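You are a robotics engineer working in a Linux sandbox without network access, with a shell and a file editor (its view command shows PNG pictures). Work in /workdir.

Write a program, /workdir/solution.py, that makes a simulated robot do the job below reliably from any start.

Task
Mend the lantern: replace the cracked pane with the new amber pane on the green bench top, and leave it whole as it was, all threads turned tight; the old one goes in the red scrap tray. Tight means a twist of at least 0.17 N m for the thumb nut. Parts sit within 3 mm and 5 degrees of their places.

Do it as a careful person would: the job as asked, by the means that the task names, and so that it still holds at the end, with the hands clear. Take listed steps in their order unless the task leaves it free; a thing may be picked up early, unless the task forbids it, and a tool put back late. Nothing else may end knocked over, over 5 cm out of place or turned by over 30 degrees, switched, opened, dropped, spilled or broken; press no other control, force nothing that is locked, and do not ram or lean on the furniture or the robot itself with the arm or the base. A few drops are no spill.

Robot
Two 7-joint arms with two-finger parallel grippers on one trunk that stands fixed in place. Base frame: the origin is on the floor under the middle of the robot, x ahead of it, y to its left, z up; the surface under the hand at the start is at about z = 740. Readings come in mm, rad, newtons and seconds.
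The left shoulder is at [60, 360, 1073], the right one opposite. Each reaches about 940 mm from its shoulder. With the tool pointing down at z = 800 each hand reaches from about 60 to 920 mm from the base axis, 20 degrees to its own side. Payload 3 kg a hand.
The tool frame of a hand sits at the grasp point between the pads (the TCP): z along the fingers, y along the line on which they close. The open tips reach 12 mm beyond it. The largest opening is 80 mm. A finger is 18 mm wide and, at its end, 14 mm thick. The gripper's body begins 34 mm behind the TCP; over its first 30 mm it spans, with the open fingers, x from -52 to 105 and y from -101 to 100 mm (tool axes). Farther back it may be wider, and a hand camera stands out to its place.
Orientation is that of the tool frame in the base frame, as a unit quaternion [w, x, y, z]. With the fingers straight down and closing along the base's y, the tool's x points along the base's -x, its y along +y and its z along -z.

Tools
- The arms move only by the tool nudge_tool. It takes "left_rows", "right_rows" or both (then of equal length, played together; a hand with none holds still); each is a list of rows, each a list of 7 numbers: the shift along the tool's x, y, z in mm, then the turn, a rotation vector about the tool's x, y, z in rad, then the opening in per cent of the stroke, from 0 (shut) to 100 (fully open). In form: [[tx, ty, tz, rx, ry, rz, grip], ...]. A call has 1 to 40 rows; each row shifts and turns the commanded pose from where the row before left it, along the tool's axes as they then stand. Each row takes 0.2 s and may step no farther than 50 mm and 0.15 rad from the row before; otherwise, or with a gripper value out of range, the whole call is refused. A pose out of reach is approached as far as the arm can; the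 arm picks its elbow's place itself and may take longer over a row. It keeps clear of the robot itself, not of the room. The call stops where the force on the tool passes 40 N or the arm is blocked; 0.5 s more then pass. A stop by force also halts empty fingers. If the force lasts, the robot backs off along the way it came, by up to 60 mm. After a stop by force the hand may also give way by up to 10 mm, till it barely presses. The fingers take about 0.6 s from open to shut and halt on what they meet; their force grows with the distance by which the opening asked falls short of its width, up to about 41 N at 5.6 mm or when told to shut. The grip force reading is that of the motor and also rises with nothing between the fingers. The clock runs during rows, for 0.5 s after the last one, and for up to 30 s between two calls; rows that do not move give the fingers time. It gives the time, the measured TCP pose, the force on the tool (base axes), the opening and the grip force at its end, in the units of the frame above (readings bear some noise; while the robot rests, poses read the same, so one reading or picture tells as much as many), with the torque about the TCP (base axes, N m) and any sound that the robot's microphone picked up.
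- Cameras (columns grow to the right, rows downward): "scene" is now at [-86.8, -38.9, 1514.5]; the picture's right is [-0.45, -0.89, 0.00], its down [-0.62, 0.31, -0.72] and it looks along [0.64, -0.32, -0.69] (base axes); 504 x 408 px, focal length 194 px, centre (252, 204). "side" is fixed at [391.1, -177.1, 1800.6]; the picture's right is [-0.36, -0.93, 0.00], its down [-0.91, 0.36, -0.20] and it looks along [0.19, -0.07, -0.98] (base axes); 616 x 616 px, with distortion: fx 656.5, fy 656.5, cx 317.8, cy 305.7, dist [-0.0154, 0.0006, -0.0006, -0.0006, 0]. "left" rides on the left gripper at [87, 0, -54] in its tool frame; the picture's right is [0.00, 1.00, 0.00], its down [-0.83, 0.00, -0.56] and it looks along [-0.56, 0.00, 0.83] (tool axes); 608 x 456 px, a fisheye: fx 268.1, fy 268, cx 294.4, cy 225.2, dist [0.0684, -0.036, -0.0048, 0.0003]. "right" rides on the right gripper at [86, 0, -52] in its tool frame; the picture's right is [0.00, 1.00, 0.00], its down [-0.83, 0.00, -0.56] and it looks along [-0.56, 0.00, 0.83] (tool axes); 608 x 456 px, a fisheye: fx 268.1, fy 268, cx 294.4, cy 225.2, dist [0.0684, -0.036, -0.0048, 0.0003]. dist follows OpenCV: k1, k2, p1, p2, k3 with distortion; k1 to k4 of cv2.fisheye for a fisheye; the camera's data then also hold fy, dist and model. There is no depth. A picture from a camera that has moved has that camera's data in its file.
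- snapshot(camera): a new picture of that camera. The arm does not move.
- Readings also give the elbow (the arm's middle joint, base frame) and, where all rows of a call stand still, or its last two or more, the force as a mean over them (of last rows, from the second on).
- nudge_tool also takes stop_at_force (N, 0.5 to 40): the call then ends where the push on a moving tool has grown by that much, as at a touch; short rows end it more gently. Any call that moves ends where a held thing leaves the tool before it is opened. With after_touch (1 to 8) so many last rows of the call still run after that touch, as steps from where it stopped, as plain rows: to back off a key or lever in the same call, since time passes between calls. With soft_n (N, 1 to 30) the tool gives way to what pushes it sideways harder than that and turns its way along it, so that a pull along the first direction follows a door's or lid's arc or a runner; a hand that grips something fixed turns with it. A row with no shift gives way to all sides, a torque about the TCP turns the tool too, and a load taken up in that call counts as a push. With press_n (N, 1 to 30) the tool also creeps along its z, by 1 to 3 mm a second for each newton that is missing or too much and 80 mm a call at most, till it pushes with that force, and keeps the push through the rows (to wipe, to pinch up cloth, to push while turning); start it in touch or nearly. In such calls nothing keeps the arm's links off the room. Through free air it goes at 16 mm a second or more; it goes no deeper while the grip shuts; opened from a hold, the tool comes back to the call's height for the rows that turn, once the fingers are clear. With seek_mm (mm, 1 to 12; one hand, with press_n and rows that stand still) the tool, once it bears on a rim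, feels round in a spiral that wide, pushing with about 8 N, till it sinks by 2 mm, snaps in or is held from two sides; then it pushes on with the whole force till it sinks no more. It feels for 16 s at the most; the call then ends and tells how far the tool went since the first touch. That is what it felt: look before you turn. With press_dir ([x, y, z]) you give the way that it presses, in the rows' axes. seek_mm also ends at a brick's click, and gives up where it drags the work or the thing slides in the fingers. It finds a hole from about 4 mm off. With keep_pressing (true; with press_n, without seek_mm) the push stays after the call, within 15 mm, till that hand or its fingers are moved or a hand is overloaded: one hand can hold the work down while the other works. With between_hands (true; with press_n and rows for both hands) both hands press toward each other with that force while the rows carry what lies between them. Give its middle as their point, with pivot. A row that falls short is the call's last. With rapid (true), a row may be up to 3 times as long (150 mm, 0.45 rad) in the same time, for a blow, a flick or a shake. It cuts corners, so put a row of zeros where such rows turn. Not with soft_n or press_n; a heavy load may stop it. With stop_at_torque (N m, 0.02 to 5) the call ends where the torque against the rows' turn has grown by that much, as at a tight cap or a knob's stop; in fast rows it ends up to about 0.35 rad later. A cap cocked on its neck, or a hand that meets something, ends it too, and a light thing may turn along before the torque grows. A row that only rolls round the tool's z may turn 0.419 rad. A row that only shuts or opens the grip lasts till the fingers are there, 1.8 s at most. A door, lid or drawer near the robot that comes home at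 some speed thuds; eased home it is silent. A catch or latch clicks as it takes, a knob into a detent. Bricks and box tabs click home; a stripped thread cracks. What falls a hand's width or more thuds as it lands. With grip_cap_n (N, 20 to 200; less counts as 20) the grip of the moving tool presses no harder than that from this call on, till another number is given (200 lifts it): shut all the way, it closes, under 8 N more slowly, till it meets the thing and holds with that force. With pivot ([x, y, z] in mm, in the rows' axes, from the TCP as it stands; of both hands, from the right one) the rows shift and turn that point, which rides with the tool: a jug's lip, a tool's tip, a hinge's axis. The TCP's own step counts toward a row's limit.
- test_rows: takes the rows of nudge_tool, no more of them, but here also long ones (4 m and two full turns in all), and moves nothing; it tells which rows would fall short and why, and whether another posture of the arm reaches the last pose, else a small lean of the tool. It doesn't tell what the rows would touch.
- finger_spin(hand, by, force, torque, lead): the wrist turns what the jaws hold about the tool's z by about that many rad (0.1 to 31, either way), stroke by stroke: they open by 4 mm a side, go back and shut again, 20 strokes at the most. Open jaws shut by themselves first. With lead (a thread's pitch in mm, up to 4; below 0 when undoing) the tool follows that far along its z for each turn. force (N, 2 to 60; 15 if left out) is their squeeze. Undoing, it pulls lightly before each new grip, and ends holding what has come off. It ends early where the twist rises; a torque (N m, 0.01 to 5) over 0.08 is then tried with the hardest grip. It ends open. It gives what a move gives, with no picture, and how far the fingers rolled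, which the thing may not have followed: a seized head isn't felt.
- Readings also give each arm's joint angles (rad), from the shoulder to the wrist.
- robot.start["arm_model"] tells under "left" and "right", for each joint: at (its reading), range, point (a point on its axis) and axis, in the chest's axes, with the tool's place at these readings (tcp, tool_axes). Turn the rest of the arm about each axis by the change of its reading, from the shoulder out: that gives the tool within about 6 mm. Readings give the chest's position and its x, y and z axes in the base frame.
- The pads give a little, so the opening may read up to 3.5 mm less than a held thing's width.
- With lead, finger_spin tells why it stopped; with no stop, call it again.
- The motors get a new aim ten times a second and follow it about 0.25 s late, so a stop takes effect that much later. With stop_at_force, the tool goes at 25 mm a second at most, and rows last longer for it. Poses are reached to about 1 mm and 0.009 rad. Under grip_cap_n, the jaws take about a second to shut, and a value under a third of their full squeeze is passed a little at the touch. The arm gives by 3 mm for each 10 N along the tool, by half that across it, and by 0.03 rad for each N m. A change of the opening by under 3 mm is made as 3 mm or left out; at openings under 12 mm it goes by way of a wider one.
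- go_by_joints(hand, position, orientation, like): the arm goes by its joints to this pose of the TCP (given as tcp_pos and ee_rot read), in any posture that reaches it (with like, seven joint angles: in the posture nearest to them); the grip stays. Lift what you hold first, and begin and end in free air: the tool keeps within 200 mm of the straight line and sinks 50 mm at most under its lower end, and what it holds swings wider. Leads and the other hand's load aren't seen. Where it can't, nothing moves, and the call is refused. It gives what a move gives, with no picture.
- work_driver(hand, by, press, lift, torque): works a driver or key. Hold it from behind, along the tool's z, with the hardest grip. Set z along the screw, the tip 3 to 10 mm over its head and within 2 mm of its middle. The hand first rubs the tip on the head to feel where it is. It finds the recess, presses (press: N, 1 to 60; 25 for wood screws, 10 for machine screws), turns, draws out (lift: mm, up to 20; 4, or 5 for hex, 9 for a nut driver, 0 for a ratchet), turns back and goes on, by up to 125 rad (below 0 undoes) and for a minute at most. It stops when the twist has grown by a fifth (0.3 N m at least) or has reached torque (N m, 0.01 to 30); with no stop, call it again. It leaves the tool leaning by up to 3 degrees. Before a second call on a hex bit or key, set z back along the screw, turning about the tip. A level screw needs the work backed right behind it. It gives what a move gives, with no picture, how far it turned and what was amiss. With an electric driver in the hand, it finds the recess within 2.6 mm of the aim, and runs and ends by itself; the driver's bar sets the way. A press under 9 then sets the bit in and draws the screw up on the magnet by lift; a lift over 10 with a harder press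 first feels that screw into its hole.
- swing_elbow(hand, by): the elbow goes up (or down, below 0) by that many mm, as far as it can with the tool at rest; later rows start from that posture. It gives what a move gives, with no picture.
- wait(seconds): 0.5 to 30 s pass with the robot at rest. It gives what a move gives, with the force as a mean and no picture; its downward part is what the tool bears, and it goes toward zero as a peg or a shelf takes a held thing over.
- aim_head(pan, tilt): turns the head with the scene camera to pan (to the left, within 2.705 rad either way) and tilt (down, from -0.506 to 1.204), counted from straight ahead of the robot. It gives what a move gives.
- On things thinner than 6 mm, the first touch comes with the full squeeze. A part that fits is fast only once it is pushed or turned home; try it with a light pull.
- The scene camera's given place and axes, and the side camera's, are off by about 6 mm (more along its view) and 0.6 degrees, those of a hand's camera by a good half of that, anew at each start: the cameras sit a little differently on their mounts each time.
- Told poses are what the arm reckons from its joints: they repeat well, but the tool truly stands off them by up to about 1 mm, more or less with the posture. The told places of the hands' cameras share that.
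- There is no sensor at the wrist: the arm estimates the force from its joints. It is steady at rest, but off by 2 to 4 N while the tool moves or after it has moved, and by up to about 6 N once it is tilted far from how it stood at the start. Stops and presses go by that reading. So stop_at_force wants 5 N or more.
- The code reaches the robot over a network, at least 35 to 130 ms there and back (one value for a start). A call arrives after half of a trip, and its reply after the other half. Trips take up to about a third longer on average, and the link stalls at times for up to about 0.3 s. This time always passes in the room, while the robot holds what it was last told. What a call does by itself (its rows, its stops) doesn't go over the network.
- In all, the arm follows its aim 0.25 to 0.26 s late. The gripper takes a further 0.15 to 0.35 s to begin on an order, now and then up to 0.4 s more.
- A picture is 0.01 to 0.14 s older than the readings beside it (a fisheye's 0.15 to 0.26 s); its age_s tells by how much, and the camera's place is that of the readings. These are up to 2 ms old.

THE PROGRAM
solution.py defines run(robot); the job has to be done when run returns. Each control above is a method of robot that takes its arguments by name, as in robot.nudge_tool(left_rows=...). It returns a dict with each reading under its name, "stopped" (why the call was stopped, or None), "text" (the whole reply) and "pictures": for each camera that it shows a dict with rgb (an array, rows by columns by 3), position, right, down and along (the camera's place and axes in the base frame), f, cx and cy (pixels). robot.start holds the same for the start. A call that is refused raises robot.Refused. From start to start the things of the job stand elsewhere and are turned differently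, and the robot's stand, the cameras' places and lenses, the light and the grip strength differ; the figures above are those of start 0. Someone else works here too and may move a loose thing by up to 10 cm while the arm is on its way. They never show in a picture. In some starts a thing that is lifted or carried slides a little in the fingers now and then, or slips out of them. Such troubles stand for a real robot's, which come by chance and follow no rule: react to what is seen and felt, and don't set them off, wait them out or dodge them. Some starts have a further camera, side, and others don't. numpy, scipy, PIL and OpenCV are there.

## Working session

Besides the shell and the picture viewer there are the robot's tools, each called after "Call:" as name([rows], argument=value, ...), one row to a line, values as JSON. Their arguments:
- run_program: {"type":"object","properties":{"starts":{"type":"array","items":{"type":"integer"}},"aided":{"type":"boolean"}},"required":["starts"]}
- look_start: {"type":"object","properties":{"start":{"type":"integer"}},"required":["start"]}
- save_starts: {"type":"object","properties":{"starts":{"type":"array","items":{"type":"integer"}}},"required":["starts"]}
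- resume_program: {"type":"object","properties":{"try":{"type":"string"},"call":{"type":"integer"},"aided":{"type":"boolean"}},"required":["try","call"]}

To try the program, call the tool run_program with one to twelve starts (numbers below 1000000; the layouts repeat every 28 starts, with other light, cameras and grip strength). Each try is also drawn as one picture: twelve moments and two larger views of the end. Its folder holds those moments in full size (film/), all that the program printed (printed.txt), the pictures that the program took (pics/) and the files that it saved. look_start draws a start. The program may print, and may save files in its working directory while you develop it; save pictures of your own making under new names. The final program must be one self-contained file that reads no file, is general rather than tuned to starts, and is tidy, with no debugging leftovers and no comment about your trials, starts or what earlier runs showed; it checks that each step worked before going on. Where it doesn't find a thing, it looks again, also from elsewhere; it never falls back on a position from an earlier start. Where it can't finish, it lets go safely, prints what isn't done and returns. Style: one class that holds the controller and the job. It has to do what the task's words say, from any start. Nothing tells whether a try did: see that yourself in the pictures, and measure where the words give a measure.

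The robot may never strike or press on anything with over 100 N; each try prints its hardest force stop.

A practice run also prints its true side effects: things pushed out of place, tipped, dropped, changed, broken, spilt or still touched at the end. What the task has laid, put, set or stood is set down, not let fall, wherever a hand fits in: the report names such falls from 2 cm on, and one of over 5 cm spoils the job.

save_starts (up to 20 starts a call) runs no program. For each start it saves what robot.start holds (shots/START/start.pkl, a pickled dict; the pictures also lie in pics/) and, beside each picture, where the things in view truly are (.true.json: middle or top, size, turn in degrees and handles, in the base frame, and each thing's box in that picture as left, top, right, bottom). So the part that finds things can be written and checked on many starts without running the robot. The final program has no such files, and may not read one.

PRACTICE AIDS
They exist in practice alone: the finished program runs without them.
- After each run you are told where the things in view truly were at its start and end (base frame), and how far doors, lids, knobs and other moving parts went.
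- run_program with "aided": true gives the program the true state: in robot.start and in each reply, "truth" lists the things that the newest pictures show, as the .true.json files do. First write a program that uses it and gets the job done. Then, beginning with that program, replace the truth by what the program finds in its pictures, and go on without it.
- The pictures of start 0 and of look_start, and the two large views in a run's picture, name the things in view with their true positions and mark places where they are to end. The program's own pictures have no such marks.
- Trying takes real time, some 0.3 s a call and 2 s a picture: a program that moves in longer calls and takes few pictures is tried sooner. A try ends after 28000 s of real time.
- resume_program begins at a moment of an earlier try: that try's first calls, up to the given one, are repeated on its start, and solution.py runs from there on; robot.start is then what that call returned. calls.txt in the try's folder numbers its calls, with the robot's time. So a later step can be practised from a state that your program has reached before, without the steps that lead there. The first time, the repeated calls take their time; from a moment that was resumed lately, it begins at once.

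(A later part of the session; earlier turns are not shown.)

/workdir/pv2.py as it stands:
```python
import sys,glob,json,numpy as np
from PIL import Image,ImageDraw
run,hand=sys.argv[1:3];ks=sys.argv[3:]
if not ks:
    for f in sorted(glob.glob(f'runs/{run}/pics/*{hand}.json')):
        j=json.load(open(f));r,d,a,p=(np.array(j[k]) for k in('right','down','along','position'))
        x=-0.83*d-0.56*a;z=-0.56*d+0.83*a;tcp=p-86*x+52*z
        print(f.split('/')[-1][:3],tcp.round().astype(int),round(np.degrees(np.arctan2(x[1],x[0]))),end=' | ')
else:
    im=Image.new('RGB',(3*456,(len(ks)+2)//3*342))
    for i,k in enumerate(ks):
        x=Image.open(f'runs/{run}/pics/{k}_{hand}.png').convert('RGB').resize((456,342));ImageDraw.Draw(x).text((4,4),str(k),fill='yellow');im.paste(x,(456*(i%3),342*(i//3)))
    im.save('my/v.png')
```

View /workdir/runs/117_start1071/film.png

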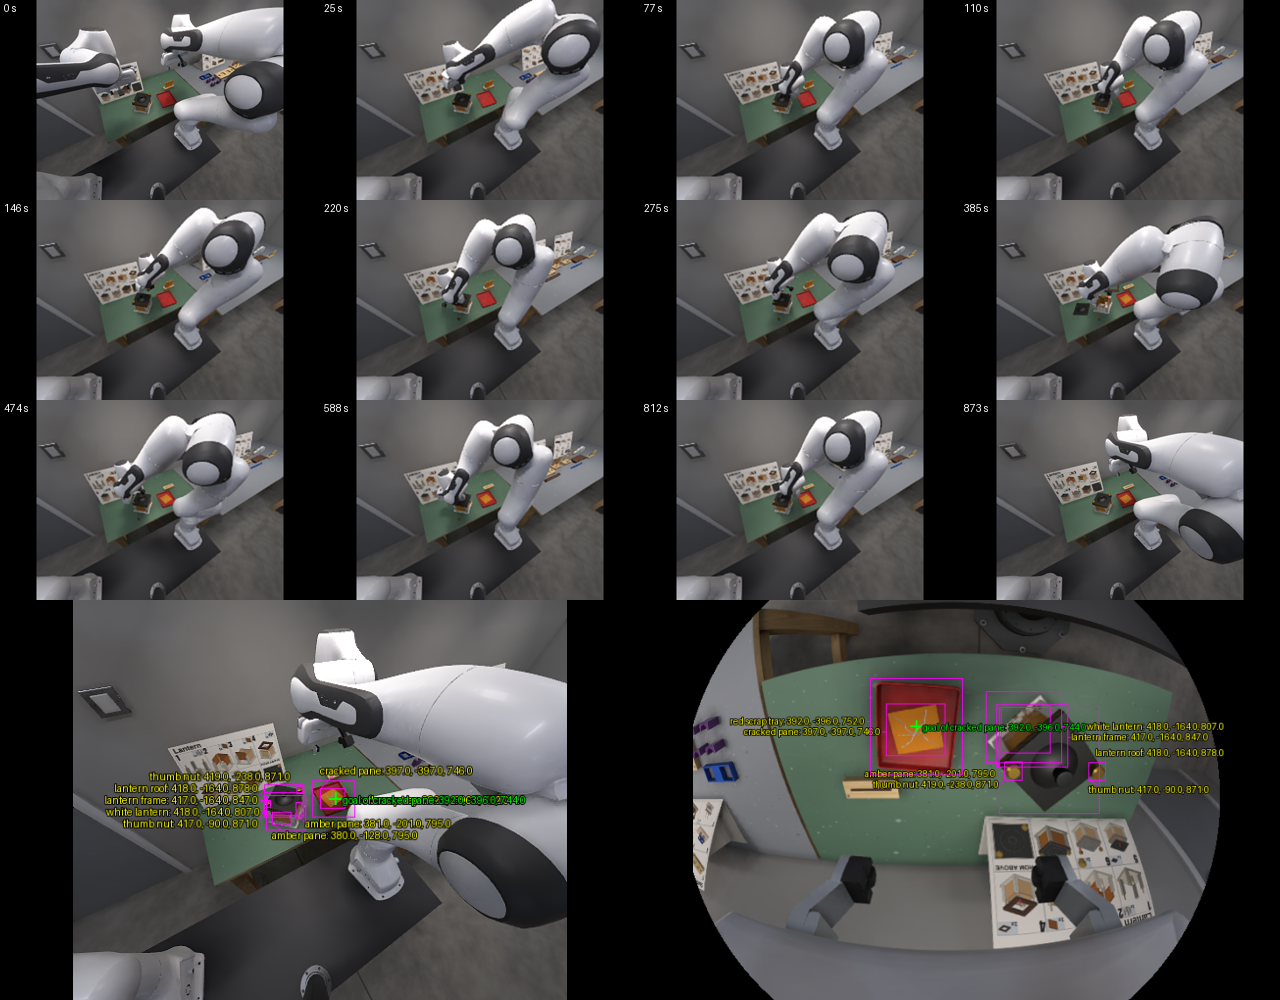

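```bash
cd /workdir && cmp solution.py cand_117.py && cmp solution.py runs/117_start1071/solution.py && echo final-is-tested && grep -n "open(\|pickle\|truth\|^import\|^from" solution.py; for h in right; do python pv2.py 117_start1071 $h | tr '|' '\n' | tail -n 100 | paste - - - - -; done; for s in 1065 1067 1068 1069 1070 1071 1072 1073 1074 1075 1076 1077; do for h in left right; do python pv2.py 117_start$s $h | tr '|' '\n' | awk -v s=$s -v h=$h '{gsub(/[][]/," "); if ($1>60 && $4>=1037 && $4<=1043) n++} END {if (NR>10) print s,h,"search views:",n+0}'; done; done
```

```text
final-is-tested
7:from contextlib import suppress
8:from itertools import product, takewhile
9:from types import SimpleNamespace as Record
11:import cv2
12:import numpy as np
13:from scipy.ndimage import gaussian_filter
14:from scipy.optimize import differential_evolution
15:from scipy.spatial.transform import Rotation
 192 [ 380 -131  971] -131 	 203 [ 382 -130  866] -131 	 206 [ 558 -339  789] -120 	 208 [ 615 -365  790] -119 	 215 [ 382 -130  910] -131 
 218 [ 380 -131  885] -130 	 224 [ 380 -131  890] -130 	 226 [493  20 817] 150 	 232 [ 421 -164  936] -130 	 236 [ 420 -165  911] -130 
 241 [ 421 -165  932] -130 	 243 [ 525 -268  791] -33 	 250 [415 -93 938] -126 	 280 [415 -90 876] 154 	 283 [416 -90 876] 148 
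 285 [415 -90 876] 142 	 287 [416 -90 876] 137 	 289 [416 -90 876] 131 	 293 [415 -91 876] 29 	 295 [415 -90 876] 23 
 297 [415 -90 876] 17 	 299 [415 -90 876] 12 	 301 [415 -90 876] 6 	 303 [415 -90 876] 0 	 305 [416 -90 875] -5 
 307 [416 -90 875] -11 	 309 [416 -90 875] -17 	 311 [416 -90 875] -22 	 314 [416 -90 875] -28 	 316 [416 -90 875] -33 
 318 [416 -90 875] -39 	 320 [417 -90 875] -45 	 322 [417 -90 875] -51 	 324 [416 -90 875] -57 	 326 [417 -90 874] -63 
 328 [417 -90 874] -68 	 333 [ 390 -109 1041] -142 	 335 [ 392  -70 1041] 137 	 337 [ 431 -116 1041] -57 	 340 [ 442  -79 1041] 23 
 342 [ 390 -109  970] -143 	 344 [393 -70 970] 137 	 346 [ 431 -116  969] -57 	 348 [442 -78 970] 23 	 350 [415 -91 933] -124 
 357 [416 -91 877] 34 	 359 [417 -91 876] 29 	 361 [417 -91 876] 23 	 363 [417 -91 875] 18 	 365 [417 -90 875] 12 
 367 [417 -91 875] 6 	 369 [417 -90 875] 1 	 371 [417 -90 875] -5 	 373 [417 -90 875] -11 	 375 [417 -91 875] -17 
 377 [416 -90 874] -22 	 379 [417 -90 874] -28 	 383 [417 -90 876] 29 	 385 [417 -90 876] 23 	 387 [417 -90 875] 18 
 389 [416 -90 875] 12 	 391 [417 -90 875] 6 	 394 [417 -90 875] 0 	 396 [417 -90 875] -6 	 398 [417 -90 875] -11 
 400 [417 -90 874] -17 	 403 [416 -91 908] -17 	 405 [318 -74 790] 140 	 413 [ 420 -238  938] -129 	 445 [ 421 -239  876] 135 
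 447 [ 420 -239  876] 129 	 449 [ 420 -239  876] 124 	 451 [ 420 -239  876] 118 	 454 [ 420 -239  876] 112 	 458 [ 419 -238  876] 10 
 460 [ 420 -238  877] 4 	 462 [ 419 -238  876] -2 	 464 [ 420 -238  876] -7 	 466 [ 420 -238  877] -13 	 468 [ 420 -238  876] -18 
 470 [ 420 -238  876] -24 	 472 [ 420 -238  876] -30 	 474 [ 421 -238  876] -36 	 476 [ 420 -238  875] -41 	 478 [ 421 -238  875] -47 
 480 [ 421 -238  875] -53 	 482 [ 421 -238  875] -58 	 484 [ 421 -238  875] -64 	 486 [ 420 -238  875] -70 	 488 [ 421 -239  874] -75 
 490 [ 420 -238  874] -81 	 492 [ 421 -238  874] -87 	 496 [ 420 -238  876] 11 	 498 [ 421 -238  876] 5 	 501 [ 420 -238  875] 0 
 503 [ 420 -238  875] -6 	 505 [ 420 -238  874] -12 	 507 [ 421 -238  874] -18 	 510 [ 419 -238  909] -18 	 
1065 right search views: 0
1067 right search views: 0
1068 left search views: 0
1069 left search views: 0
1070 right search views: 0
1071 right search views: 4
1072 left search views: 0
1073 left search views: 0
1074 left search views: 0
1075 left search views: 0
1076 left search views: 0
1077 left search views: 4
```

```bash
cd /workdir && python pv2.py 117_start1077 left | tr '|' '\n' | head -n 60 | paste - - - - -; python - <<'E'
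import re
L=[l.split() for l in open('/workdir/runs/117_start1071/calls.txt') if l[0].isdigit()]
prev=0
for l in L:
    t=float(l[1])
    if 590<t<690: print(l[0],round(t-prev,1),l[3][:4],end=' | ')
    prev=t
E
```

```text
000 [ 531  245 1137] -180 	 001 [ 531  245 1137] 180 	 008 [ 477  -26 1112] 158 	 010 [ 627  345 1112] 158 	 013 [ 607  137 1112] 158 
 016 [ 636  126 1112] -8 	 019 [713  29 912] -54 	 021 [ 635  133 1022] -13 	 024 [636 134 942] -8 	 026 [777 133 912] 36 
 029 [636 134 942] 73 	 031 [559 239 913] 126 	 034 [531  56 913] -144 	 036 [635 134 942] -127 	 039 [707 122 936] 155 
 071 [707 122 889] -114 	 075 [532  46 787] -145 	 082 [532  47 792] -145 	 085 [561 147 935] 155 	 114 [562 145 890] -116 
 117 [484 110 788] 173 	 124 [483 110 793] 172 	 126 [635 135 936] 126 	 134 [515 270 814] 135 	 140 [515 270 819] 135 
 143 [592 104 905] 126 	 149 [351 138 786] 135 	 156 [350 138 792] 135 	 158 [594 104 904] 126 	 168 [ 760 -160  850] 60 
 183 [681 -99 944] 144 	 187 [828 -25 857] 135 	 195 [512  -3 848] -180 	 202 [547  -3 821] -180 	 206 [594 103 973] 126 
 214 [593 103 868] 126 	 218 [ 564  115 1042] 154 	 220 [ 574   78 1042] -126 	 222 [ 603  130 1043] 68 	 224 [ 621   96 1042] -12 
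 226 [572 108 967] 154 	 229 [582  70 967] -126 	 231 [611 123 967] 68 	 233 [628  89 966] -12 	 235 [350 138 791] 135 
 242 [592 103 910] 127 	 245 [593 103 888] 127 	 251 [592 103 895] 127 	 253 [515 270 820] 135 	 260 [634 133 939] 127 
 264 [636 133 917] 122 	 269 [635 134 938] 122 	 271 [484 111 793] 169 	 278 [562 145 940] 154 	 309 [562 144 877] 4 
 311 [562 143 877] -2 	 313 [561 143 877] -8 	 315 [562 143 877] -13 	 318 [562 143 877] -19 	 322 [561 143 878] -120 
274 0.1 snap | 275 1.4 nudg | 276 0.1 snap | 277 1.5 nudg | 278 0.3 snap | 279 1.5 nudg | 280 0.1 snap | 281 1.5 nudg | 282 0.1 snap | 283 1.5 nudg | 284 0.1 snap | 285 1.4 nudg | 286 0.1 snap | 287 2.0 nudg | 288 0.8 nudg | 289 2.6 nudg | 290 3.6 nudg | 291 0.2 snap | 292 3.8 nudg | 293 0.1 snap | 294 5.9 nudg | 295 0.1 snap | 296 3.6 nudg | 297 0.1 snap | 298 7.2 nudg | 299 0.1 snap | 300 3.8 nudg | 301 0.1 snap | 302 6.4 nudg | 303 0.1 snap | 304 3.8 nudg | 305 0.1 snap | 306 9.3 nudg | 307 0.1 snap | 308 1.6 nudg | 309 1.8 nudg | 310 1.0 nudg | 311 3.2 nudg | 312 1.4 nudg | 313 0.1 snap | 314 1.5 nudg | 315 0.1 snap | 316 1.5 nudg | 317 0.1 snap | 318 1.5 nudg | 319 0.1 snap | 320 1.5 nudg | 321 0.1 snap | 322 1.4 nudg | 323 0.1 snap | 324 1.5 nudg | 325 0.1 snap | 326 1.4 nudg | 327 0.1 snap | 328 1.4 nudg | 329 0.1 snap | 330 1.5 nudg | 331 0.1 snap | 332 1.4 nudg | 333 0.2 snap | 334 1.4 nudg | 335 0.1 snap | 336 2.7 nudg | 337 1.4 nudg | 338 0.8 nudg | 339 0.1 snap | 340 1.5 nudg | 341 0.1 snap | 342 1.5 nudg | 343 0.2 snap | 344 1.5 nudg | 345 0.1 snap | 
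```

```bash
cd /workdir && python pv2.py 117_start1077 left 202 206 214 226 229 233
```

```text
(no output)
```

View /workdir/my/v.png

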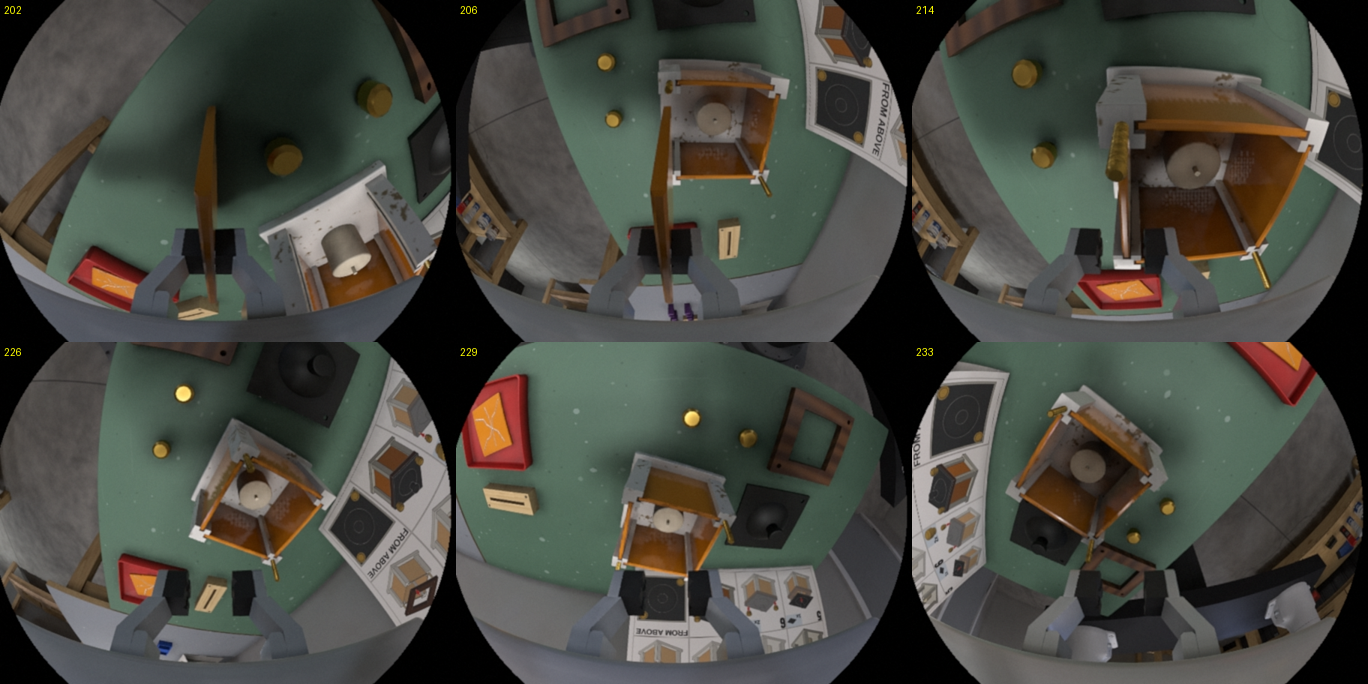

